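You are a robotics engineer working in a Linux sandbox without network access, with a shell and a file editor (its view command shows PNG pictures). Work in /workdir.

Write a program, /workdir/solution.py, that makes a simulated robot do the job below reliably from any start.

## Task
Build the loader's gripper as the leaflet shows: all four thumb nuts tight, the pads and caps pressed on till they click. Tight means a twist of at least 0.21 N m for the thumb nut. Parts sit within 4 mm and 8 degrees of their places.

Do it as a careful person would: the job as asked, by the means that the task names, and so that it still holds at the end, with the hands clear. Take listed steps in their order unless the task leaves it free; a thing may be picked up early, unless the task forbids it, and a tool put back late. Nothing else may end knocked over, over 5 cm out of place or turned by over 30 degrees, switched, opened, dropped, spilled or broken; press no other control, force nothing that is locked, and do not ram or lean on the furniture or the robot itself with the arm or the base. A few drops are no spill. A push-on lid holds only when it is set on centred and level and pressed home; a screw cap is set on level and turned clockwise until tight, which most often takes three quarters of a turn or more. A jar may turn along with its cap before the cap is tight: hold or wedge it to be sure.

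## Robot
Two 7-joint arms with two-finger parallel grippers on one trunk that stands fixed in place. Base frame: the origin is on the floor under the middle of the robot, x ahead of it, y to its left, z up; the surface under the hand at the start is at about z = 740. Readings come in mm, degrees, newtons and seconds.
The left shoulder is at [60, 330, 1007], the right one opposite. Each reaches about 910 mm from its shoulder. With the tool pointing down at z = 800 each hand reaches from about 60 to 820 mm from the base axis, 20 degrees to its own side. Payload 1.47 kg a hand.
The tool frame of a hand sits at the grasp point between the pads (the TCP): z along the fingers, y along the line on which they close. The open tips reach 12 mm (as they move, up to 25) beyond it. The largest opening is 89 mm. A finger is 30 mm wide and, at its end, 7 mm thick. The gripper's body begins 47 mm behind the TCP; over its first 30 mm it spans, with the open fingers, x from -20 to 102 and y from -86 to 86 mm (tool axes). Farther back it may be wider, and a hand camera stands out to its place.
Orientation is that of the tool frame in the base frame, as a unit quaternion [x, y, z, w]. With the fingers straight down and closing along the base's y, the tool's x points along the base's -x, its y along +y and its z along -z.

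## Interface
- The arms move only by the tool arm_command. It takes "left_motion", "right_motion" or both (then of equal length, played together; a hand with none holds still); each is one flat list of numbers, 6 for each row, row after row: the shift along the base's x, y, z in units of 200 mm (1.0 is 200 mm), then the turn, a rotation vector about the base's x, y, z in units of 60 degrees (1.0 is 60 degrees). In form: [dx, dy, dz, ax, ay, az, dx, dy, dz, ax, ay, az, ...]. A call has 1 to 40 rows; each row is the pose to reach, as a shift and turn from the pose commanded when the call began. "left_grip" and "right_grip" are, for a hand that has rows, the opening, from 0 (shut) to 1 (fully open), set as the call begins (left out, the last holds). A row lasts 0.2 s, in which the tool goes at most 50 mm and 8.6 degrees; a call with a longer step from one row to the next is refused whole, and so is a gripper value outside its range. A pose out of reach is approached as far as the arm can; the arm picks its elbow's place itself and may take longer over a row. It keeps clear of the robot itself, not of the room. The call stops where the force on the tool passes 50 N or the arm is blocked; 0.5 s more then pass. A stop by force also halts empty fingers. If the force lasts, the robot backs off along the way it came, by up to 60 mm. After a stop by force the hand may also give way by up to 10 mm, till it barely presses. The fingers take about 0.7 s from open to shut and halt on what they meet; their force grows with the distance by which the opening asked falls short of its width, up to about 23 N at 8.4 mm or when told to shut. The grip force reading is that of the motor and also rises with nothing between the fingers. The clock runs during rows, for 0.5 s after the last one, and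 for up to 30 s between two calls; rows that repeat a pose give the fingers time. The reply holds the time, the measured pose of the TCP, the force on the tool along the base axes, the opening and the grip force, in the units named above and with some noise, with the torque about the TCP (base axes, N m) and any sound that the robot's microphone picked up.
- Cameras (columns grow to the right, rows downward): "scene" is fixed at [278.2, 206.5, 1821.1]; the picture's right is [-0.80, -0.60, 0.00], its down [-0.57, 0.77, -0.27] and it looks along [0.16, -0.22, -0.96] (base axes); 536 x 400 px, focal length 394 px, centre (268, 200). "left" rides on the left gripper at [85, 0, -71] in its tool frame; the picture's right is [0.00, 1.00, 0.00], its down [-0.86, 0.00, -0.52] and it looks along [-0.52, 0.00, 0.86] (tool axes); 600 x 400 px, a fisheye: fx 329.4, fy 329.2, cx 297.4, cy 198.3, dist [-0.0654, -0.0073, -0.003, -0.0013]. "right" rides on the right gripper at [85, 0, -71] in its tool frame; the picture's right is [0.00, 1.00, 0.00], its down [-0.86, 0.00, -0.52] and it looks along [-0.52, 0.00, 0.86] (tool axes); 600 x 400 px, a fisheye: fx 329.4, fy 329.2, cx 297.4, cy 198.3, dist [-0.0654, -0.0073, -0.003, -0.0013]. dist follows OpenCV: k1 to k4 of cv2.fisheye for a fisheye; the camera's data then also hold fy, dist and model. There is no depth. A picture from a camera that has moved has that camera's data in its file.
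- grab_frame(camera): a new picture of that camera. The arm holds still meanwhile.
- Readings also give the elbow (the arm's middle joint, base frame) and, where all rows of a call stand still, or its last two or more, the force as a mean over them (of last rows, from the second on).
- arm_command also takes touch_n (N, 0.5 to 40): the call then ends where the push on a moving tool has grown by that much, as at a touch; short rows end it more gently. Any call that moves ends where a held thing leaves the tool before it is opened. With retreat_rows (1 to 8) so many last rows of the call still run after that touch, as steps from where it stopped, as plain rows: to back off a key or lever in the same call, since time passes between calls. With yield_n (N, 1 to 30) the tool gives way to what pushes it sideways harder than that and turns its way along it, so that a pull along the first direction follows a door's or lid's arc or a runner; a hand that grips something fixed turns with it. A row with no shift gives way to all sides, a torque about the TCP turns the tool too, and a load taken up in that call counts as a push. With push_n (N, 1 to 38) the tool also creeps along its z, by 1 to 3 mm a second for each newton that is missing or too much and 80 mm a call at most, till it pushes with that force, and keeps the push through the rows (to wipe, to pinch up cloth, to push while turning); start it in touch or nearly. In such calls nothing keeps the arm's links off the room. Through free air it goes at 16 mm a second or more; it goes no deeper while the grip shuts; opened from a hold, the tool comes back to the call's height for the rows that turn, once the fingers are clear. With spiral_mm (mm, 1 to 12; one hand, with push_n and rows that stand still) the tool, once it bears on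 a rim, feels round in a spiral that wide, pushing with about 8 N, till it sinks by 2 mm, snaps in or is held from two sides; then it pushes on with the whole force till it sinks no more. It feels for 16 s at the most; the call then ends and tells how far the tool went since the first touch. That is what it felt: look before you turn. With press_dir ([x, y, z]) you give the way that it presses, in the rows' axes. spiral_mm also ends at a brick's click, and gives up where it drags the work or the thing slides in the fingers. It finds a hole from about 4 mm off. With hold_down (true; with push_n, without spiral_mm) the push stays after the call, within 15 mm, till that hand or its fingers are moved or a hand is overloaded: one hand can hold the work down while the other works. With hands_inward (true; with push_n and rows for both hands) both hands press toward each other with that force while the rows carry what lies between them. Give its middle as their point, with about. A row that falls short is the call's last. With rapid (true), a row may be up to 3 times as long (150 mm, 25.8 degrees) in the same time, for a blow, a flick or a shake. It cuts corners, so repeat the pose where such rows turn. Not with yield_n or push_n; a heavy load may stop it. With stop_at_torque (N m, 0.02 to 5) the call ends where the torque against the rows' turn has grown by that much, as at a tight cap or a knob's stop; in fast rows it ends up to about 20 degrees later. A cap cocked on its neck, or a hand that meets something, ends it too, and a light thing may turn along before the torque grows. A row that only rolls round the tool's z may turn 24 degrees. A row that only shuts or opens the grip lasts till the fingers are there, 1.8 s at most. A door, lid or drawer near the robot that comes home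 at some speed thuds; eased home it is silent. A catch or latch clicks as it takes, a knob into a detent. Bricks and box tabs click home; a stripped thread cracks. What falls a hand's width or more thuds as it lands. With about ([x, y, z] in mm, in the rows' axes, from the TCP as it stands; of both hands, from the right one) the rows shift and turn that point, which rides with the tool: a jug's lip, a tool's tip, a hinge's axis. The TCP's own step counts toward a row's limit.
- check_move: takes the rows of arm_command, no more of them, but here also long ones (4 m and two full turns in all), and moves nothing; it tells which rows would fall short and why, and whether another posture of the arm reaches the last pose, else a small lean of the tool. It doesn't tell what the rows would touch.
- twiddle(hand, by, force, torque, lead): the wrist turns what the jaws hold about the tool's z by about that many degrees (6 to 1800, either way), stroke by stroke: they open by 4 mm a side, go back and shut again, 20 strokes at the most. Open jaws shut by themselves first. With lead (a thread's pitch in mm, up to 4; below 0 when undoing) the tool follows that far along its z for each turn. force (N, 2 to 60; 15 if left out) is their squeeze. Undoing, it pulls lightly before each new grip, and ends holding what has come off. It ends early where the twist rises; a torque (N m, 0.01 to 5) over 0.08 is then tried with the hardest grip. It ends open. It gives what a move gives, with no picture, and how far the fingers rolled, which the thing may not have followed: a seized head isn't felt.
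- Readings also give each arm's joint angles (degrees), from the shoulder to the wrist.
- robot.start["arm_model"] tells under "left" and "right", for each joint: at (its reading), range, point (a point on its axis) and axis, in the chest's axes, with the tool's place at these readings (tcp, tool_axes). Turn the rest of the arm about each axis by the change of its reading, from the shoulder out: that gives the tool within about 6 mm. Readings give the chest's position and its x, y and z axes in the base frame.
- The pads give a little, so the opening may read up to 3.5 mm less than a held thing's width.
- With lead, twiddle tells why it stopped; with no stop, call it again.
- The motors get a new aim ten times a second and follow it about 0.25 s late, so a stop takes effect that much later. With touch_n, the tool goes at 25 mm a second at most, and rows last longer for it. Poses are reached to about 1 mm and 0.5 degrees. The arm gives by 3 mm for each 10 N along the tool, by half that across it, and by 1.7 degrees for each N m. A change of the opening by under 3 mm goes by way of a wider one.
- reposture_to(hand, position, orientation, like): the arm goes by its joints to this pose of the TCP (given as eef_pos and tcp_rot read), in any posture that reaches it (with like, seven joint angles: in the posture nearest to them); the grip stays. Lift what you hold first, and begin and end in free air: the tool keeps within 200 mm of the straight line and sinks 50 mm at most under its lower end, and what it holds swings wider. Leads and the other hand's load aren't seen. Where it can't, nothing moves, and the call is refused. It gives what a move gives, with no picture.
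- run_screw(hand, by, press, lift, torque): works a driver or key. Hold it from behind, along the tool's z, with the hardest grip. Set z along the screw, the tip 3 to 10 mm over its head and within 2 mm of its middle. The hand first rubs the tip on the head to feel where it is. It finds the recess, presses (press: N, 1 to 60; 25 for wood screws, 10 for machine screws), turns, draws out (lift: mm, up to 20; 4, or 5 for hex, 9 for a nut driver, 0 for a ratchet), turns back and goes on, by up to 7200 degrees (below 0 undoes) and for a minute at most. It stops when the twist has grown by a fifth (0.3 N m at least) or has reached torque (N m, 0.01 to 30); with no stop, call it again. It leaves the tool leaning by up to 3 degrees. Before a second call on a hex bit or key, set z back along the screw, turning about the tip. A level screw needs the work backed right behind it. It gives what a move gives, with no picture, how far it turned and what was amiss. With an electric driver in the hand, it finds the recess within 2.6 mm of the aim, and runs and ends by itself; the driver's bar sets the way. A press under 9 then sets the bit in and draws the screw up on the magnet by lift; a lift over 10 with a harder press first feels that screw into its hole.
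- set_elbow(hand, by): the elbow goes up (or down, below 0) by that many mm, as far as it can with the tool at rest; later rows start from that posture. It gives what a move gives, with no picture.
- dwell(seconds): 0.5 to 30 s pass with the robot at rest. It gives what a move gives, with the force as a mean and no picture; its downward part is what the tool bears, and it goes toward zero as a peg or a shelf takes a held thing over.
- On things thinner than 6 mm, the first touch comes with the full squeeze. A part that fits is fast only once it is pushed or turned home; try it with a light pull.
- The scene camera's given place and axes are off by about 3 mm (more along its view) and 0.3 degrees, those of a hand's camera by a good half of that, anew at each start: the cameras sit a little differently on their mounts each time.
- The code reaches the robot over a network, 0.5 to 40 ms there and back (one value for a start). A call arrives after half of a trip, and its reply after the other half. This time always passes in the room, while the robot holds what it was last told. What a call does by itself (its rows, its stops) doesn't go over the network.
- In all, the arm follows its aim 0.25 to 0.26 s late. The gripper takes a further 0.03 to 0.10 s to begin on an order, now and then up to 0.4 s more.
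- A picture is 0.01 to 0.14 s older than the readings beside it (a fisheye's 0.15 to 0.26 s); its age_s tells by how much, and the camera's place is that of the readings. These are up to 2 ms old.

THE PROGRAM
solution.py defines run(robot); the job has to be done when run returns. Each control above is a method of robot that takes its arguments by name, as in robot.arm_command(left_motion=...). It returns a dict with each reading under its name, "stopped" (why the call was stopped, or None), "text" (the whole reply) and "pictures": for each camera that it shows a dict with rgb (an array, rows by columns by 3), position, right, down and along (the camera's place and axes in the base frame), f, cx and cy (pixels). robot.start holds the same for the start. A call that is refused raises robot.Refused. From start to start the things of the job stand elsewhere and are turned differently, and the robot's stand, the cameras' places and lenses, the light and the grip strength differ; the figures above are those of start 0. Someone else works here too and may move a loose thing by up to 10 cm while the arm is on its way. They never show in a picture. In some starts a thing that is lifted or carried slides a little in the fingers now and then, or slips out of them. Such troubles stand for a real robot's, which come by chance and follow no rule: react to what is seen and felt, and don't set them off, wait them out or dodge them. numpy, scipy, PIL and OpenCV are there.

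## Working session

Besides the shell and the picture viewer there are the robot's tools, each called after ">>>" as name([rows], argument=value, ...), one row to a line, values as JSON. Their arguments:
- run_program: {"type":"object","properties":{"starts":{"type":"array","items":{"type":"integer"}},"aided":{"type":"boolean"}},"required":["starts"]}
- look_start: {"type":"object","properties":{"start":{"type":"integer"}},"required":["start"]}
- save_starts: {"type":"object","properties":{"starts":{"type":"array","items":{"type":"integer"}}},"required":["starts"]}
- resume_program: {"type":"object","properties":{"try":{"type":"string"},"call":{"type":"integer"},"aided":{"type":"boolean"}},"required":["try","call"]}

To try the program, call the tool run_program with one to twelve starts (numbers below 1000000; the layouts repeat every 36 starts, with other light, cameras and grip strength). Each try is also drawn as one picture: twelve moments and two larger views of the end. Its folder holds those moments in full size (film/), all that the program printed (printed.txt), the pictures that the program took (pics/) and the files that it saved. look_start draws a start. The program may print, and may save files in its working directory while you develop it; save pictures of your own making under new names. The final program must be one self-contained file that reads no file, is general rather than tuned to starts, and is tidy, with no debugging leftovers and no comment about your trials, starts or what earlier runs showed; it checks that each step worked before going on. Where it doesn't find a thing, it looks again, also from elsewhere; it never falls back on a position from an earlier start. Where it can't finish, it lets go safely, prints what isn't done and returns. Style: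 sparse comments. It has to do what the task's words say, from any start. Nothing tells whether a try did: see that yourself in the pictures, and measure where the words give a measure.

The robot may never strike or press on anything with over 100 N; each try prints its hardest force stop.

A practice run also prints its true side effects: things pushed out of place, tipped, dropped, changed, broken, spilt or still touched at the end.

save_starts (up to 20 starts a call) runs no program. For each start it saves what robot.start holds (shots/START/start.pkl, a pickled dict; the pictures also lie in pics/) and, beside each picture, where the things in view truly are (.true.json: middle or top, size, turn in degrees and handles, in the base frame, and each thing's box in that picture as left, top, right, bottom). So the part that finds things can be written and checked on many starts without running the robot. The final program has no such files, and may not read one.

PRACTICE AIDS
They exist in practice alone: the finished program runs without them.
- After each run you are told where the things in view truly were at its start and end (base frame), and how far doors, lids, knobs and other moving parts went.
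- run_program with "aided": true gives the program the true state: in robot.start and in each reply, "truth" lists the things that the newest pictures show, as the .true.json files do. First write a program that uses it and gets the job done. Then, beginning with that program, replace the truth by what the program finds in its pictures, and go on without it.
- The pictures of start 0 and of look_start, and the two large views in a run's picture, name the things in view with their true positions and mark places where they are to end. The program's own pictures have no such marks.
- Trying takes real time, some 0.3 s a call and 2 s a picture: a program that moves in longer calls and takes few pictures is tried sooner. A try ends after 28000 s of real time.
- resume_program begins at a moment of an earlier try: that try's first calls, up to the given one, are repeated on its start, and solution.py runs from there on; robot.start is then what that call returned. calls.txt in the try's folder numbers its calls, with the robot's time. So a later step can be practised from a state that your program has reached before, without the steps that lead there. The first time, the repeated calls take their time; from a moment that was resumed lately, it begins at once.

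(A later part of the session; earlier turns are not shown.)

```bash
cd /workdir; cat src/e_find.py src/f_bench.py src/g_stray.py
```

```text
# ---------------------------------------------------------------- finding things by colour and outline

def log_colours(view):
    c = np.log(cv2.GaussianBlur(view.rgb.astype(np.float32), (0, 0), 0.8) + 3)
    return np.dstack([c[..., 0] - c[..., 1], c[..., 2] - c[..., 1], c.mean(2)])


def table_colour(view):
    grid = np.mgrid[380:760:10, -450:450:10].reshape(2, -1).T
    uv = view.project(np.c_[grid, np.full(len(grid), TABLE)])
    c = view.sample(log_colours(view), uv[view.inside(uv)][None])[0]
    first = np.median(c[c[:, 1] <= np.percentile(c[:, 1], 40)], axis=0)
    return np.median(c[np.abs(c[:, :2] - first[:2]).max(1) < 0.05], axis=0)


def colour_masks(c):
    """Which pixels have each kind's colour; `c` is log red, blue and brightness against the table's."""
    red, blue, light = c[..., 0], c[..., 1], c[..., 2]
    hue, strength = np.degrees(np.arctan2(blue, red)), np.hypot(red, blue)
    grey = (0.9 * blue - 0.43 * red > 0.065) & (strength < 0.33) & (red < 0.1)
    yellow = (hue > -105) & (hue < -62) & (strength > 0.17)
    return {
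        "table": (0.9 * blue - 0.43 * red <= 0.065) & (strength < 0.12),
        "fixture": grey,
        "slide rail": grey & (light > -0.6),
        "air cylinder": grey | (light < -1.2),
        "finger lever": grey & (light > -1.1),
        "thumb nut": (grey & (light < -0.33)) | ((light < -1.1) & (strength < 0.33)),
        "flanged bush": yellow,
        "spacer sleeve": yellow,
        "toggle link": (hue > -62) & (hue < -22) & (strength > 0.22),
        "jaw pad": (np.abs(hue) < 22) & (strength > 0.3),
        "cover plate": (np.abs(hue) > 152) & (strength > 0.33),
        "port cap": (hue > 105) & (hue < 150) & (strength > 0.36),
    }


def grown(mask, by):
    return cv2.dilate(mask.astype(np.uint8), disc(by)) > 0


class Plan:
    """A picture laid onto the table's plane, where each thing shows as its shadow from the camera."""

    def __init__(self, view, table, low, high, step):
        self.view, self.low, self.step = view, np.array(low, float), step
        x, y = np.meshgrid(np.arange(low[0], high[0], step), np.arange(low[1], high[1], step))
        uv = view.project(np.dstack([x, y, np.full(x.shape, TABLE)]))
        self.shape = x.shape
        self.seen = view.inside(uv) & ~grown(self.shadow(view.covers), 3 / step)
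        colours = view.sample(log_colours(view), uv) - table
        bare = self.seen & (np.abs(colours[..., :2]).max(2) < 0.05)
        if bare.mean() > 0.05:
            colours -= np.median(colours[bare], axis=0)
        self.colours = colours
        self.masks = {k: m & self.seen for k, m in colour_masks(colours).items()}
        bare = cv2.erode(self.masks["table"].astype(np.uint8), np.ones((5, 5), np.uint8))
        count, labels, stats, _ = cv2.connectedComponentsWithStats(bare)
        wide = [i for i in range(1, count) if stats[i, 4] * step ** 2 > 1500]
        self.top = np.zeros(self.shape, np.uint8)
        if wide:
            cv2.fillConvexPoly(self.top, cv2.convexHull(cv2.findNonZero(np.isin(labels, wide).astype(np.uint8))), 1)
        self.top = self.top > 0

    def cast(self, X):
        eye = self.view.eye
        scale = (eye[2] - TABLE) / np.maximum(eye[2] - X[..., 2:], 8.0)
        return (eye[:2] + (X[..., :2] - eye[:2]) * scale - self.low) / self.step

    def shadow(self, things, corner=(0, 0), shape=None):
        mask = np.zeros(shape or self.shape, np.uint8)
        for solids, T in things:
            for solid in solids:
                outline = (self.cast(apply(T, solid.corners)) - corner) * 8
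                cv2.fillConvexPoly(mask, cv2.convexHull(outline.astype(np.int32)), 1, shift=3)
        return mask > 0

    def share(self, kind, solids, T, others):
        """How much of the thing's shadow has its colour."""
        body = self.shadow([(solids, T)]) & self.seen & ~self.shadow(others)
        return float(self.masks[kind][body].mean()) if body.sum() > 10 else 1.0

    def under(self, cell, T, solids):
        """T shifted so that the shadow of the thing's middle falls on this cell."""
        eye, mid = self.view.eye, apply(T, middle(solids))
        xy = eye[:2] + (self.low + cell * self.step - eye[:2]) * (eye[2] - mid[2]) / (eye[2] - TABLE)
        return shifted(T, np.r_[xy - mid[:2], 0])

    def slide(self, solids, T, inner, outer, play):
        """The best shift of the thing's shadow within `play` cells: its score and the pose."""
        cells = self.cast(apply(T, corners_of(solids)))
        rim = int(np.ceil(7 / self.step))
        a, b = np.floor(cells.min(0)).astype(int) - rim, np.ceil(cells.max(0)).astype(int) + rim + 1
        body = self.shadow([(solids, T)], a, tuple(b - a)[::-1])
        ring = grown(body, rim) & ~grown(body, 1)
        size, centre = tuple(int(v) for v in b - a + 2 * play), tuple((a + b - 1) / 2)
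        score = sum(cv2.matchTemplate(cv2.getRectSubPix(field, size, centre), np.float32(m / m.sum()), cv2.TM_CCORR)
                    for field, m in ((inner, body), (outer, ring)))
        _, best, _, at = cv2.minMaxLoc(score)
        return best - 1, self.under(self.cast(apply(T, middle(solids))) + at - play, T, solids)

    def find(self, kind, solids, rests, yaws, known=(), anywhere=False):
        """Poses at which the picture shows such a thing, best first, each with a score up to 1."""
        taken = grown(self.shadow(known), 1)
        own = self.masks[kind] & ~taken
        unknown = taken | ~self.seen | (~self.top & ~own)
        around = ~own if anywhere else self.masks["table"]
        inner = np.float32(np.pad((own + 0.35 * (taken | ~self.seen))[1:-1, 1:-1], 1))
        outer = np.float32(np.maximum(around, 0.75 * unknown))
        left = cv2.morphologyEx(np.uint8(own & (self.top | anywhere)), cv2.MORPH_OPEN, np.ones((2, 2), np.uint8))
        size = max(np.prod(np.sort(np.ptp(s.corners, axis=0))[:2]) for s in solids) / self.step ** 2
        size = max(size, 0.5 * max(cv2.contourArea(np.float32(s.outline)) for s in solids) / self.step ** 2)
        found = []
        count, labels, stats, centres = cv2.connectedComponentsWithStats(left)
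        for i in range(1, count):
            if not 0.4 * size < stats[i, 4] < 60 * size:
                continue
            blob = labels == i
            if kind in ("flanged bush", "spacer sleeve"):
                red, blue = self.colours[blob].mean(0)[:2]
                if (red > -0.195 * blue) != (kind == "flanged bush"):
                    continue
            for _ in range(3):
                cells = cv2.findNonZero(np.uint8(blob))[:, 0]
                centre, play = (cells.min(0) + cells.max(0)) / 2, np.ptp(cells, axis=0) // 2 + 2
                tries = [(R, yaw) for R, steps in zip(rests, yaws) for yaw in steps]
                _, T = max((self.slide(solids, self.under(centre, flat(0, 0, TABLE, yaw) @ R, solids), inner, outer, play)
                            for R, yaw in tries), key=lambda hit: hit[0])
                score, T = self.slide(solids, T, inner, outer, np.array([4, 4]))
                if score < 0.35:
                    break
                found.append((score, T))
                blob &= ~grown(self.shadow([(solids, T)]), 3 / self.step)
                if blob.sum() < 0.6 * size:
                    break
        return sorted(found, key=lambda hit: -hit[0])


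# ---------------------------------------------------------------- what is where on the bench

class Trouble(Exception):
    """A step didn't work out; it may be tried afresh."""


class Refusal(Trouble):
    """The robot wouldn't take a call."""


class NoWay(Trouble):
    """The arm can't get there without touching something."""


class Dropped(Trouble):
    """The held part has left the fingers."""


class Missing(Trouble):
    """A search of the whole bench hasn't turned the part up."""


class Unseen(Trouble):
    """A part felt right, but the pictures don't show it in its seat."""


class Part:
    """`seen_from`: the distance of the picture that gave its pose; `doubt`: how far it may stick out of its hold."""

    def __init__(self, kind, T, seen_from=np.inf):
        self.kind, self.T, self.seen_from, self.doubt = kind, T, seen_from, 0.0
        self.solids, self.kit = SHAPES[kind], KIT[kind]

    def thing(self):
        return self.solids, self.T

    def centre(self):
        return apply(self.T, middle(self.solids))

    def clearance(self, things):
        return gap(apply(self.T, skin(self.solids)), things)

    def overlaps(self, other):
        return apart(self.centre(), other.centre()) < 12 or self.clearance([other.thing()]) < -2

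    def play(self, shift, spin, rise=0.0):
        return shift, shift, rise, 0, 0, spin * bool(self.kit.period or 20 < tilt_of(self.T) < 160)


def flipped(solids, T, way=(180, 0, 0)):
    """The pose turned over about the middle of the part's body."""
    centre = middle(solids if solids[0].round_as else solids[:1])
    return T @ pose(centre, turn(way)) @ pose(-centre)


class Bench:
    def __init__(self, views):
        self.loose, self.fitted, self.pictures, self.misleading, self.last_seen = [], [], [], [], None
        plans = [Plan(v, v.table, (150, -700), (1350, 700), 3.0) for v in views]
        hits = [T for p in plans for _, T in p.find("fixture", FIXTURE, [np.eye(4)], [range(-105, -70, 5)], anywhere=True)[:1]]
        hit = best_fit(views, FIXTURE, hits, ON_TABLE) if hits else None
        if not hit or hit.support < 0.35:
            raise Trouble("the fixture isn't in sight")
        self.base = hit.T
        self.find_leaflet(views)

    def find_leaflet(self, views):
        plans = [Plan(v, v.table, (150, -700), (1350, 700), 4.0) for v in views]
        bare = np.float32(np.any([p.masks["table"] for p in plans], axis=0))
        foot, play = [block(0, 100, -215, 215, 0, 0.1)], np.array([28, 70])
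        _, self.leaflet = max((plans[0].slide(foot, self.base @ flat(0, 230, 0, yaw), 1 - bare, bare, play)
                               for yaw in range(66, 115, 2)), key=lambda hit: hit[0])

    def built(self, without=None):
        return [(FIXTURE, self.base)] + [p.thing() for p in self.fitted if p is not without]

    def things(self, without=None):
        return self.built(without) + [(LEAFLET, self.leaflet)] + [p.thing() for p in self.loose if p is not without]

    def upright(self):
        return [(LEAFLET, self.leaflet), (WALLS, self.base)]

    def obstacles(self, without=None):
        return self.things(without) + [(WALLS, self.base)]

    def on_table(self, p, margin=0.0):
        return TABLE_TOP.distance(apply(inverse(self.base), p)) < -margin

    def in_sight(self, view, part):
        """The share of the part that this picture can show."""
        X = apply(part.T, np.vstack([s.points[::2] for s in part.solids]))
        ok = view.inside(view.project(X), 8) & ~view.hidden(X, view.covers, 1.0)
        return float((ok & ~view.hidden(X, self.things(part), -0.5)).mean())

    def confirm(self, plan, part):
        """Refit a loose part in this picture; False if it isn't there."""
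        view, others = plan.view, self.things(part)
        far = np.linalg.norm(part.centre() - view.eye)
        reaches = (10, 6, 3, 2, 1.5) if far < 0.7 * part.seen_from else (4, 2, 1.5)
        T, support, _ = fit([view], part.solids, part.T, part.play(5, 5), others, reaches)
        if support < 0.5 or plan.share(part.kind, part.solids, T, others) < 0.4:
            return False
        if far < 1.3 * part.seen_from:
            part.T, part.seen_from = T, far
        return True

    def study(self, view, centre, radius, step):
        """Bring the list of loose parts up to date around a point; gives those that the picture shows."""
        plan = Plan(view, view.table, centre[:2] - radius, centre[:2] + radius, step)
        shown = []
        for part in [p for p in self.loose if np.abs(p.centre() - centre)[:2].max() < radius - 40]:
            sight = self.in_sight(view, part)
            if sight > 0.45 and self.confirm(plan, part):
                shown.append(part)
            elif sight > 0.8 and np.linalg.norm(part.centre() - view.eye) < max(1.5 * part.seen_from, 350):
                note('gone', part.kind, part.T[:3, 3])  #DEV
                self.lose(part)
        for kind, kit in KIT.items():
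            if sum(p.kind == kind for p in self.fitted) == kit.count:
                continue
            yaws = np.arange(0, kit.period, 5 if kind == "finger lever" else 10) if kit.period else [0]
            for score, T in plan.find(kind, SHAPES[kind], [np.eye(4)], [yaws], self.things()):
                part = Part(kind, T, np.linalg.norm(T[:3, 3] - view.eye))
                twins = [T, T @ flat(0, 0, 0, 180)] if kind == "cover plate" else [T]
                part.T, support, _ = best_fit([view], part.solids, twins, part.play(20, 20), self.things(), (8, 5, 3, 2, 1.5))
                rivals = [p for p in self.loose if part.overlaps(p)]
                if any(p in shown or p.seen_from < part.seen_from for p in rivals):
                    continue
                needed = 0.8 if any(apart(part.centre(), p) < 12 for p in self.misleading) else max(0.6, 1.25 - score)
                if score > 0.4 and support > needed and self.in_sight(view, part) > 0.6:
                    note('new', kind, part.T[:3, 3], heading(part.T[:, 0]), score, support, len(rivals))  #DEV
                    self.loose = [p for p in self.loose if p not in rivals] + [part]
                    shown.append(part)
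        return shown

    def lose(self, part):
        self.loose, self.fitted = ([p for p in parts if p is not part] for parts in (self.loose, self.fitted))
        self.last_seen = part.centre()

    def turned_over(self, view, part):
        """Whether a round part that was taken to be upright stands on its head."""
        if part.kit.period or part.kit.reversible or tilt_of(part.T) > 1:
            return False
        hits = [fit([view], part.solids, T, part.play(2, 0), self.things(part)) for T in (part.T, flipped(part.solids, part.T))]
        note('over', part.kind, [round(merit(h)) for h in hits])  #DEV
        return merit(hits[1]) > merit(hits[0]) + 3

    def seated(self, views, part):
        """Whether the pictures show a part at its pose, which is brought up to date."""
        hit = max((fit(views, part.solids, raised(part.T, h), part.play(0.7, 2, 1), self.things(part)) for h in (0, 3, 6)), key=merit)
        shift = hit.T[:3, 3] - part.T[:3, 3]
        note('seated', part.kind, shift, (inverse(self.base) @ hit.T)[:2, 3], heading((inverse(self.base) @ hit.T)[:, 0]), hit.support, hit.count)  #DEV
        if hit.support < 0.5 or abs(shift[2]) > 2 or np.hypot(*shift[:2]) > 2.5:
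            return False
        part.T = raised(hit.T, -shift[2])
        return True

    def levers(self):
        return [p for p in self.fitted if p.kind == "finger lever"]

    def refit_lever(self, views, lever, within):
        """Find a fitted lever's swing, up to so many degrees from what it was; False if the pictures don't show it."""
        hit = max((fit(views, lever.solids, lever.T @ flat(0, 0, 0, angle), (0.3, 0.3, 0, 0, 0, 2), self.things(lever),
                       (4, 2, 1.5), pivot=lever.T[:3, 3]) for angle in range(-within, within + 1, 2)), key=merit)
        note('lever', (inverse(self.base) @ hit.T)[:2, 3], heading((inverse(self.base) @ hit.T)[:, 0]), hit.support)  #DEV
        if hit.support > 0.45:
            lever.T = hit.T
        return hit.support > 0.45

    def missing(self):
        return [kind for kind, kit in KIT.items() if sum(p.kind == kind for p in self.loose + self.fitted) < kit.count]


def calibrate(views, base):
    """Fit the fixture's pose and both hand cameras' errors together to these pictures."""
    names = sorted({v.name for v in views})
    x, prior = np.zeros(3 + 6 * len(names)), np.array([5, 5, 2] + [1.8, 1.8, 1.8, 0.2, 0.2, 0.2] * len(names))

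    def place(y):
        for view in views:
            view.correct(y[3 + 6 * names.index(view.name):][:6])
        return moved(base, np.r_[y[:2], 0, 0, 0, y[2]], base[:3, 3])

    for reach in (9, 6, 4, 2.5, 1.5, 1.5):
        T, seen = place(x), []
        for view in views:
            P, t = view.edges(FIXTURE, T)
            seen.append((view, P, *view.search(apply(T, P), t @ T[:3, :3].T, reach)))

        def residuals(y):
            M = place(y)
            return np.concatenate([((v.project(apply(M, P)) - q) * n).sum(1) for v, P, q, n, _ in seen])

        x, r, _ = solve(residuals, np.concatenate([s[-1] for s in seen]) * 0.3, x, prior, reach / 3)
    note('calibrated', x, float(np.median(np.abs(r))))  #DEV
    return place(x), {name: x[3 + 6 * i:][:6] for i, name in enumerate(names)}


# ---------------------------------------------------------------- finding a part that has fallen

GREY = ("slide rail", "air cylinder", "finger lever", "thumb nut")
YELLOW = ("flanged bush", "spacer sleeve")


def balanced(view, bare):
    colours = log_colours(view) - view.table
    bare = bare & (np.abs(colours[..., :2]).max(2) < 0.06)
    return colours - np.median(colours[bare], axis=0) if bare.mean() > 0.02 else colours


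class Clue:
    """What a picture tells of a stray part: for each pixel from 1 (it shows there) to -1 (it does not)."""

    def __init__(self, view, bench, kind):
        self.view, things = view, bench.things()
        self.points, which = view.trace(things + view.covers)
        self.depth = np.linalg.norm(self.points - view.eye, axis=2)
        family = next((f for f in (GREY, YELLOW) if kind in f), (kind,))
        similar = [SHAPES[k] for k in family] + [LEAFLET] + [FIXTURE] * (kind in GREY)
        alike = np.isin(which, [i for i, (solids, _) in enumerate(things) if any(solids is s for s in similar)])
        table = (which < 0) & bench.on_table(self.points, 6)
        alike = grown(alike | ((which < 0) & ~table), 3)
        colours = balanced(view, table)
        own = colour_masks(colours)[kind]
        self.sign = np.where(own, np.float32(~alike), -1.0).astype(np.float32)
        for old in bench.pictures:
            if kind in GREY and old.name == view.name and np.linalg.norm(old.eye - view.eye) < 8:
                before, window = old.sample(balanced(old, table), old.project(self.points))[..., 2], np.ones((3, 3))
                lighter, darker = colours[..., 2] - cv2.dilate(before, window), cv2.erode(before, window) - colours[..., 2]
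                change, open_ = darker if kind == "thumb nut" else lighter, own & alike & (which >= 0)
                strong = max(0.15, 0.55 * cv2.medianBlur(change * open_, 5).max()) if kind == "thumb nut" else 0.15
                self.sign[open_] = np.select([change > strong, np.maximum(lighter, darker) > 0.1], [1, 0.1], -0.25)[open_]
        pixels = np.dstack(np.meshgrid(np.arange(which.shape[1]), np.arange(which.shape[0])))
        self.sign[grown(which >= len(things), 5) | ~view.inside(pixels)] = 0

    def at(self, X):
        """The sign for each point in space, and whether the picture can show that point."""
        uv = self.view.project(X)
        shown = self.view.inside(uv)
        u, v = np.rint(uv * shown[:, None]).astype(int).T
        shown &= np.linalg.norm(X - self.view.eye, axis=1) < self.depth[v, u] + 1
        return self.sign[v, u] * shown, shown

    def spots(self, area):
        """Places behind the patches that could be the part, with their size against that area."""
        patches = cv2.morphologyEx(np.uint8(self.sign > 0.5), cv2.MORPH_OPEN, np.ones((3, 3), np.uint8))
        count, labels = cv2.connectedComponents(cv2.dilate(patches, np.ones((5, 5), np.uint8)))
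        for label in range(1, count):
            patch = (labels == label) & (patches > 0)
            size = np.sum((self.depth[patch] / self.view.focal[0]) ** 2) / area
            if size > 0.15:
                yield np.median(self.points[patch], axis=0), size


def suspects(clues, kind):
    """Places where these pictures suggest a stray part of this kind, the likeliest first."""
    solids = SHAPES[kind]
    a, b, c = np.sort(np.ptp(solids[0].corners, axis=0))
    spots = [(p, min(size, 1)) for clue in clues for p, size in clue.spots(0.5 * (a + b) * c)]
    places, near = [], 25 + 0.25 * c
    while spots:
        weight, p = max(((sum(w for q, w in spots if apart(p, q) < near), p) for p, _ in spots), key=lambda s: s[0])
        group = [(q, w) for q, w in spots if apart(p, q) < near]
        spots = [(q, w) for q, w in spots if apart(p, q) >= near]
        p = np.average([q for q, _ in group], axis=0, weights=[w for _, w in group])
        watching = sum(clue.at((p + 12 * UP)[None])[1][0] for clue in clues)
        places.append((weight / (watching + 1), p))
    return [p for weight, p in sorted(places, key=lambda s: -s[0]) if weight > 0.12]


def likely_poses(clues, bench, kind, spot):
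    """Poses in which the part fills the space where the pictures agree on it."""
    solids, random = SHAPES[kind], np.random.default_rng(0)
    centre, size = middle(solids), np.ptp(corners_of(solids), axis=0)
    half, step = 45 + 0.6 * size.max(), 1.2 + size.max() / 120
    low, high = np.r_[spot[:2] - half, TABLE - 3], np.r_[spot[:2] + half, spot[2] + 45 + 0.3 * size.max()]
    grid = np.stack(np.meshgrid(*(np.arange(a, b, step) for a, b in zip(low, high)), indexing="ij"), -1)
    X = grid.reshape(-1, 3)
    signs = np.array([clue.at(X)[0] for clue in clues])
    yes, no = np.maximum(signs, 0).sum(0), np.maximum(-signs, 0).sum(0)
    field = (yes - 2 * no) / (yes + 2 * no + 1)
    field[X[:, 2] < TABLE - 1] = -1
    live = np.flatnonzero(field > -0.3)
    field[live[distances(X[live], bench.things(), 1) < -1]] = -1
    seeds = X[field > 0.5 * max(field.max(), 0.2)]
    if len(seeds) < 20:
        return []
    field = gaussian_filter(field.reshape(grid.shape[:3]), 0.7)
    cloud = centre + random.uniform(-0.5, 0.5, (20000, 3)) * (size + 12)
    depth = distances(cloud, [(solids, np.eye(4))], 10)
    inner, outer = cloud[(depth < -0.5) & (depth > -4)][:160] - centre, cloud[(depth > 2) & (depth < 6)][:160] - centre

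    def scores(R, p):
        def values(points):
            cells = np.rint((points @ R.transpose(0, 2, 1) + (p - low)[:, None]) / step).astype(int)
            return field[tuple(np.clip(cells, 0, np.array(field.shape) - 1).transpose(2, 0, 1))]
        return values(inner).mean(1) - 0.5 * np.maximum(values(outer), 0).mean(1)

    R, p = Rotation.random(30000, random).as_matrix(), random.choice(seeds, 30000)
    score = scores(R, p)
    for keep, shift, spin in ((1000, 4, 10), (500, 2, 5), (300, 1, 2)):
        best = np.argsort(-score)[:keep]
        R, p, score = R[best], p[best], score[best]
        for _ in range(20):
            turns = random.normal(0, spin, (keep, 3)) * np.minimum(1, 60 / np.roll([size, np.roll(size, 1)], 1, 1).max(0))
            R2, p2 = R @ Rotation.from_rotvec(turns, degrees=True).as_matrix(), p + random.normal(0, shift, (keep, 3))
            new = scores(R2, p2)
            better = new > score
            R[better], p[better], score[better] = R2[better], p2[better], new[better]
    note('likely', kind, float(score.max()))  #DEV
    return distinct(kind, [pose(p[i], R[i]) @ pose(-centre) for i in np.argsort(-score) if score[i] > 0.1], 40)


def distinct(kind, poses, most):
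    kept = []
    for T in poses:
        if len(kept) < most and not any(same_place(kind, T, M, 2) for M in kept):
            kept.append(T)
    return kept


def same_place(kind, A, B, within):
    """Whether the part takes up the same space in both poses."""
    solids = SHAPES[kind]
    return distances(apply(A, corners_of(solids)), [(solids, B)]).max() < within


def pose_of(clues, bench, kind, spot):
    """The pose of a stray part of this kind near the spot, or None."""
    solids, kit, things = SHAPES[kind], KIT[kind], bench.things()
    views = sorted((clue.view for clue in clues if clue.at((spot + 12 * UP)[None])[1][0]), key=lambda v: np.linalg.norm(v.eye - spot))[:7]
    long = np.eye(3)[np.ptp(solids[0].corners, axis=0).argmax()]
    ways = [long * angle for angle in range(0, 360, 45)] if kit.period else [(0, 0, 0), (180, 0, 0)]

    def ranked(starts, others, reaches):
        return sorted((fit(views, solids, T, (5, 5, 5, 15, 15, 15), others, reaches) for T in starts), key=merit, reverse=True)

    hits = ranked(likely_poses(clues, bench, kind, spot), (), (12, 7, 3))
    for _ in range(2):
        starts = [flipped(solids, T, way) for T in distinct(kind, [hit.T for hit in hits], 2 if kit.period else 6) for way in ways]
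        hits = ranked(starts + [flipped(solids, T, (0, 0, 180)) for T in starts if kit.period == 360], things, (9, 5, 3, 2, 1.5))
    note('pose', kind, apply(hits[0].T, middle(solids)), tilt_of(hits[0].T), hits[0].support, hits[0].count, [(round(tilt_of(h.T)), round(merit(h))) for h in hits[:8]]) if hits else 0  #DEV
    if not hits or hits[0].support < 0.52 or hits[0].count < 60:
        return None
    return flipped(solids, hits[0].T) if kit.reversible and hits[0].T[2, 2] < 0 else hits[0].T
```

```bash
cd /workdir; cat src/h_hand.py src/i_mover.py
```

```text
# ---------------------------------------------------------------- arms

LIMB = 44.0


class Hand:
    def __init__(self, robot, readings, name):
        self.robot, self.readings, self.name = robot, readings, name
        self.side = 1 if name == "left" else -1
        model, chest = robot.start["arm_model"][name], np.array(robot.start["chest position"])
        self.at, self.limits = np.array(model["at"]), np.array(model["range"])
        self.points, self.axes = np.array(model["point"]) + chest, unit(np.array(model["axis"]))
        self.rest = pose(np.array(model["tcp"]) + chest, self.tool()[:3, :3])
        self.shoulder = self.points[0]
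        self.span = np.linalg.norm(np.diff(self.points[[1, 3, 5]], axis=0), axis=1).sum()
        wrist = apply(inverse(self.rest), self.points[5])
        self.wrist_back, self.wrist_aside = -wrist[2], np.hypot(*wrist[:2])
        self.home, self.fix = aimed(300, 330 * self.side, 1060, 180), np.zeros(6)
        self.table = table_colour(View(robot.start["pictures"][name], self.fix))
        self.load = self.hold = self.width = None
        self.snapped = False
        self.aim, self.parked = self.tool(), False

    def read(self, what):
        return self.readings[f"{self.name}_{what}"]

    def tool(self):
        return pose(self.read("eef_pos"), Rotation.from_quat(self.read("tcp_rot")).as_matrix())

    def opening(self):
        return float(self.read("gripper_width"))

    def angles(self):
        return np.array(self.read("joint angles"), float)

    def thing(self):
        return hand_solids(self.opening()) + [CAMERA_BODY], self.tool()

    def skin(self):
        points = hand_skin(round(self.opening()))
        return np.vstack([points, apply(self.hold, skin(self.load.solids))]) if self.load else points

    def forward(self, q):
        R, t, points, axes = np.eye(3), np.zeros(3), [], []
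        for point, axis, angle in zip(self.points, self.axes, q - self.at):
            points.append(R @ point + t)
            axes.append(R @ axis)
            Q = turn(axis * angle)
            t, R = t + R @ (point - Q @ point), R @ Q
        return pose(t, R) @ self.rest, np.array(points), np.array(axes)

    def outward(self, p):
        return unit((p[:3] - self.shoulder) * [1, 1, 0])

    def slack(self, T):
        """How much longer the arm is than this pose needs."""
        z = T[:3, 2]
        neck = T[:3, 3] - self.wrist_back * z
        out = self.outward(neck)
        return self.span - np.linalg.norm(neck - self.wrist_aside * unit(out - (out @ z) * z) - self.shoulder)

    def limbs(self, q):
        """Centres of balls of radius LIMB round elbow, forearm and wrist, which stand out to the arm's own side."""
        _, points, axes = self.forward(q)
        elbow, wrist = points[3] + 85 * self.side * axes[3], points[5] + 60 * self.side * axes[5]
        return np.array([elbow, (elbow + wrist) / 2, wrist, points[5]])

    def refine(self, T, q):
        """The posture near q, with the same third joint, that gives this pose; or None."""
        q, free = np.array(q, float), [0, 1, 3, 4, 5, 6]
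        for _ in range(40):
            M, points, axes = self.forward(q)
            error = np.r_[T[:3, 3] - M[:3, 3], 300 * cv2.Rodrigues(T[:3, :3] @ M[:3, :3].T)[0].ravel()]
            if np.linalg.norm(error) < 0.1:
                return q
            J = np.hstack([np.cross(axes, M[:3, 3] - points), 300 * axes]).T[:, free]
            q[free] += np.clip(np.degrees(np.linalg.solve(J.T @ J + 25 * np.eye(6), J.T @ error)), -20, 20)
        return None

    def joints(self, T, tuck=0.0, margin=3.0):
        """The posture that gives this pose with the elbow straight up, or tucked in by an angle; or None."""
        if self.slack(T) < -3:
            return None
        swing = -self.side * heading(T[:3, 3] - self.shoulder)
        q = self.refine(T, [swing - tuck, 15, tuck, 100, 0, 55, wrap(swing + self.side * heading(-T[:3, 0]) - 180)])
        if q is not None:
            q[6] = wrap(q[6])
            if ((q > self.limits[:, 0] + margin) & (q < self.limits[:, 1] - margin)).all():
                return q
        return None

    def between(self, a, b, step=3.0):
        return np.linspace(a, b, int(np.abs(b - a).max() / step) + 2)

    def leaned(self, T, slack=4.0, pivot=None):
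        """T, with the tool leaning outward no more than the arm's reach demands."""
        pivot = T[:3, 3] if pivot is None else pivot
        axis = np.cross(self.outward(T[:3, 3]), UP)
        for angle in np.arange(0, 50, 0.5):
            M = moved(T, np.r_[0, 0, 0, axis * angle], pivot)
            if self.slack(M) >= slack:
                break
        return M

    def call(self, control, aim, /, **arguments):
        """`aim` is the pose that the call commands; moves scatter about it, so later ones start from it."""
        try:
            reply = getattr(self.robot, control)(**arguments)
        except self.robot.Refused as refusal:
            raise Refusal(f"{control} was refused: {refusal}") from None
        self.readings.update(reply)
        if aim is None or reply["stopped"] or np.linalg.norm(aim[:3, 3] - self.read("eef_pos")) > 8:
            self.resync()
        else:
            self.aim = aim
        log_call(self, control, arguments, reply)  #DEV
        self.snapped |= "snap" in str(reply.get("heard"))
        if self.load and self.opening() < self.width - 5:
            part, self.load = self.load, None
            raise Dropped(f"the {part.kind} slipped out")
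        return reply

    def resync(self):
        now = self.tool()
        self.aim = now if angle_between(self.aim, now) > 0.7 else pose(now[:3, 3], self.aim[:3, :3])

    def rows(self, rows, opening=None, **options):
        rows = np.array(rows, float)
        if opening is not None:
            options[f"{self.name}_grip"] = float(np.clip(opening / 89, 0, 1))
        options[f"{self.name}_motion"] = (rows / [200, 200, 200, 60, 60, 60]).ravel().tolist()
        aim = None if "push_n" in options else moved(self.aim, rows[-1], self.aim[:3, 3])
        return self.call("arm_command", aim, **options)

    def by(self, shift, spin=(0, 0, 0), step=30.0, **options):
        """A straight move from the commanded pose; it ends early at a stop."""
        whole = np.r_[shift, spin].astype(float)
        n = int(np.ceil(max(np.linalg.norm(shift) / step, np.linalg.norm(spin) / 8, 1)))
        for done in range(0, n, 40):
            reply = self.rows(np.outer(np.arange(1, min(n - done, 40) + 1) / n, whole), **options)
            if reply["stopped"]:
                break
        return reply

    def line(self, T, **options):
        return self.by(*np.split(offset(self.aim, T), 2), **options)

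    def grip(self, opening):
        return self.rows(np.zeros((1, 6)), opening)

    def swing(self, q):
        T = self.forward(q)[0]
        try:
            self.unhindered(self.call("reposture_to", T, hand=self.name, position=T[:3, 3].tolist(),
                                      orientation=Rotation.from_matrix(T[:3, :3]).as_quat().tolist(), like=q.tolist()))
        except Refusal:
            note('REFUSED', self.angles(), q)  #DEV
            self.glide([self.aim] + [self.forward(step)[0] for step in self.between(self.angles(), q)[1:]])

    def glide(self, way):
        """Follow a chain of close poses at an easy pace."""
        steps = [max(np.linalg.norm(B[:3, 3] - A[:3, 3]) / 28, angle_between(A, B) / 7) for A, B in zip(way, way[1:])]
        along = np.r_[0, np.cumsum(np.add(steps, 1e-6))]
        marks = np.interp(np.linspace(0, along[-1], int(along[-1]) + 2)[1:], along, np.arange(len(way)))
        way = [moved(way[i], offset(way[i], way[i + 1]) * (mark - i), way[i][:3, 3])
               for mark, i in zip(marks, np.minimum(marks.astype(int), len(way) - 2))]
        for done in range(0, len(way), 22):
            self.unhindered(self.rows([offset(self.aim, T) for T in way[done:done + 22]]))

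    def unhindered(self, reply):
        if reply["stopped"]:
            raise Trouble(f"the {self.name} arm was stopped on its way")

    def view_of(self, picture):
        view = View(picture, self.fix)
        view.name, view.table, view.tool = self.name, self.table, view.given @ inverse(CAMERA)
        view.covers = [(hand_solids(self.opening()), view.tool)]
        return view

    def look(self):
        time.sleep(0.5)
        reply = self.robot.grab_frame(camera=self.name)
        view = self.view_of(reply["pictures"][self.name])
        log_view(view, reply)  #DEV
        return view


@lru_cache(None)
def hand_skin(opening):
    return skin(hand_solids(opening) + [CAMERA_BODY])


# ---------------------------------------------------------------- moving about

def upward(T):
    """The steepest way up on which the jaws slide off what is between them."""
    return unit(UP - T[2, 1] * T[:3, 1])


class Mover:
    def __init__(self, robot):
        self.robot, self.readings = robot, dict(robot.start)
        self.hands = [Hand(robot, self.readings, name) for name in ("left", "right")]
        self.bench = None

    def other(self, hand):
        return self.hands[hand is self.hands[0]]

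    def elbow_room(self, hand, q):
        balls = hand.limbs(q)
        return min(gap(balls, self.bench.upright() + self.bench.built(), 80), balls[:, 2].min() - TABLE - 45) - LIMB

    def posture(self, hand, T, margin=3.0):
        """Joint angles for a pose, with the elbow tucked in as far as the walls demand; or None."""
        for tuck in (0, 25, -25, 50, -50):
            q = hand.joints(T, tuck, margin)
            if q is None and not tuck:
                break
            if q is not None and self.elbow_room(hand, q) > 0:
                return q
        return None

    def lowest(self, hand, T, relief, least):
        """The height from which hand and load clear everything, at this place and in this attitude."""
        X = hand.skin()
        for most in (150, np.inf):
            T = raised(T, min(most, relief.lift(apply(hand.leaned(T), X), least)))
        return T[2, 3]

    def route(self, hand, goal):
        """Postures to swing through: the lowest way on which hand and arm stay clear."""
        relief, X, now = Relief(self.bench.obstacles(hand.load)), hand.skin(), hand.angles()
        other, room = [self.other(hand).thing()], min(0, self.elbow_room(hand, now) - 1)
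        heights = [max(T[2, 3], self.lowest(hand, T, relief, 48) + 3) for T in (hand.aim, goal)]

        def free(q):
            P = apply(hand.forward(q)[0], X)
            return relief.lift(P, 48) < 4 and self.elbow_room(hand, q) > room and gap(P, other, 10) >= 10

        for detour in (None, "in front", "elbow in"):
            for floor in np.arange(min(heights), max(1130, min(heights) + 1), 20):
                first, last = (hand.leaned(raised(T, max(z, floor) - T[2, 3])) for T, z in zip((hand.aim, goal), heights))
                a, b = hand.refine(first, now), self.posture(hand, last, 1)
                if b is None:
                    break
                qs = [now if a is None else a, b]
                if detour == "in front":
                    via = hand.joints(aimed(420, 200 * hand.side, floor, 180))
                    qs[1:1] = [np.r_[via[:6], q[6]] for q in qs]
                if detour == "elbow in":
                    qs[1:1] = [hand.refine(T, q + np.array([-1, 0, 1, 0, 0, 0, 0]) * (40 - q[2])) for T, q in zip((first, last), qs)]
                if all(q is not None for q in qs) and all(free(q) for a, b in zip(qs, qs[1:]) for q in hand.between(a, b)[1:]):
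                    return first, qs
        raise NoWay(f"the {hand.name} arm has no free way")

    def swing_over(self, hand, goal):
        first, qs = self.route(hand, goal)
        if first[2, 3] > hand.aim[2, 3] + 3:
            hand.unhindered(hand.line(first))
        for a, b in zip(qs, qs[1:]):
            for q in np.linspace(a, b, int(abs(b[0] - a[0]) / 65) + 2)[1:]:
                hand.swing(q)

    def carry(self, hand, goal):
        """Take the load over the goal, gently and no higher than need be; False if the arm has to swing for it."""
        a, b = hand.angles(), self.posture(hand, hand.leaned(goal), 1)
        if b is None or b[2] or abs(a[2]) > 12:
            return False
        relief = Relief(self.bench.obstacles(hand.load), 12 + hand.load.doubt)
        # The wrist turns first: rows that turn it far would draw the elbow outward.
        turned = np.r_[a[:6], b[6]] if abs(b[6] - a[6]) > 30 else a
        qs = hand.between(turned, b, 0.7)
        way = [hand.forward(q)[0] for q in qs]
        z = np.array([self.lowest(hand, T, relief, 22 + hand.load.doubt) for T in way])
        z[0] = max(hand.aim[2, 3], *(self.lowest(hand, hand.forward(q)[0], relief, 22) for q in hand.between(a, turned)))
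        z[-1] = max(z[-1], goal[2, 3])
        along = np.r_[0, np.cumsum([apart(A[:3, 3], B[:3, 3]) + angle_between(A, B) for A, B in zip(way, way[1:])])]
        z = (z - np.maximum(np.abs(along - along[:, None]) - 15, 0)).max(1)
        way = [hand.leaned(raised(T, height - T[2, 3]), 3) for T, height in zip(way, z)]
        q = hand.refine(way[0], turned)
        if z.max() > 1000 or q is None or min(self.elbow_room(hand, q) for q in qs[::4]) < 0:
            return False
        hand.unhindered(hand.line(hand.leaned(raised(hand.aim, z[0] - hand.aim[2, 3]), 3), step=20))
        if turned is not a:
            hand.swing(q)
        hand.glide([hand.aim] + way[1:])
        return True

    def travel(self, hand, goal):
        if not self.other(hand).parked:
            self.park(self.other(hand))
        hand.parked = False
        if not (hand.load and self.carry(hand, goal)):
            self.swing_over(hand, goal)
        goal = hand.leaned(goal, 3)
        if hand.aim[2, 3] > goal[2, 3] + 1:
            hand.unhindered(hand.line(goal, step=20))

    def park(self, hand):
        self.swing_over(hand, hand.home)
        hand.parked = True

    def spread(self, hand, opening):
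        """Set the empty fingers' opening, after rising to where there is room for that."""
        if abs(hand.opening() - opening) > 2:
            X = apply(hand.aim, np.vstack([hand_skin(round(opening)), hand.skin()]))
            lift = Relief(self.bench.things()).lift(X, 48)
            if lift > 0:
                hand.line(hand.leaned(raised(hand.aim, lift + 3)))
            hand.grip(opening)

    def viewpoint(self, hand, p, yaw, pitch=0.0, back=0.0):
        """A pose over p, clear of everything, that this hand can take at about this yaw; or None."""
        relief = Relief(self.bench.obstacles(), 24)
        for more in (0, 20, -20, 45, -45):
            T = aimed(*p, yaw + more, pitch)
            T = shifted(T, back * unit(T[:3, 0] * [1, 1, 0]))
            for inward in (0, 50, 100):
                M = shifted(T, inward * unit(np.r_[self.bench.base[:2, 3] - [150, 0] - p[:2], 0]))
                lift = max(0.0, self.lowest(hand, M, relief, 60) - M[2, 3])
                if lift < 90 and self.posture(hand, hand.leaned(raised(M, lift)), 8) is not None:
                    return raised(M, lift)
        return None
```

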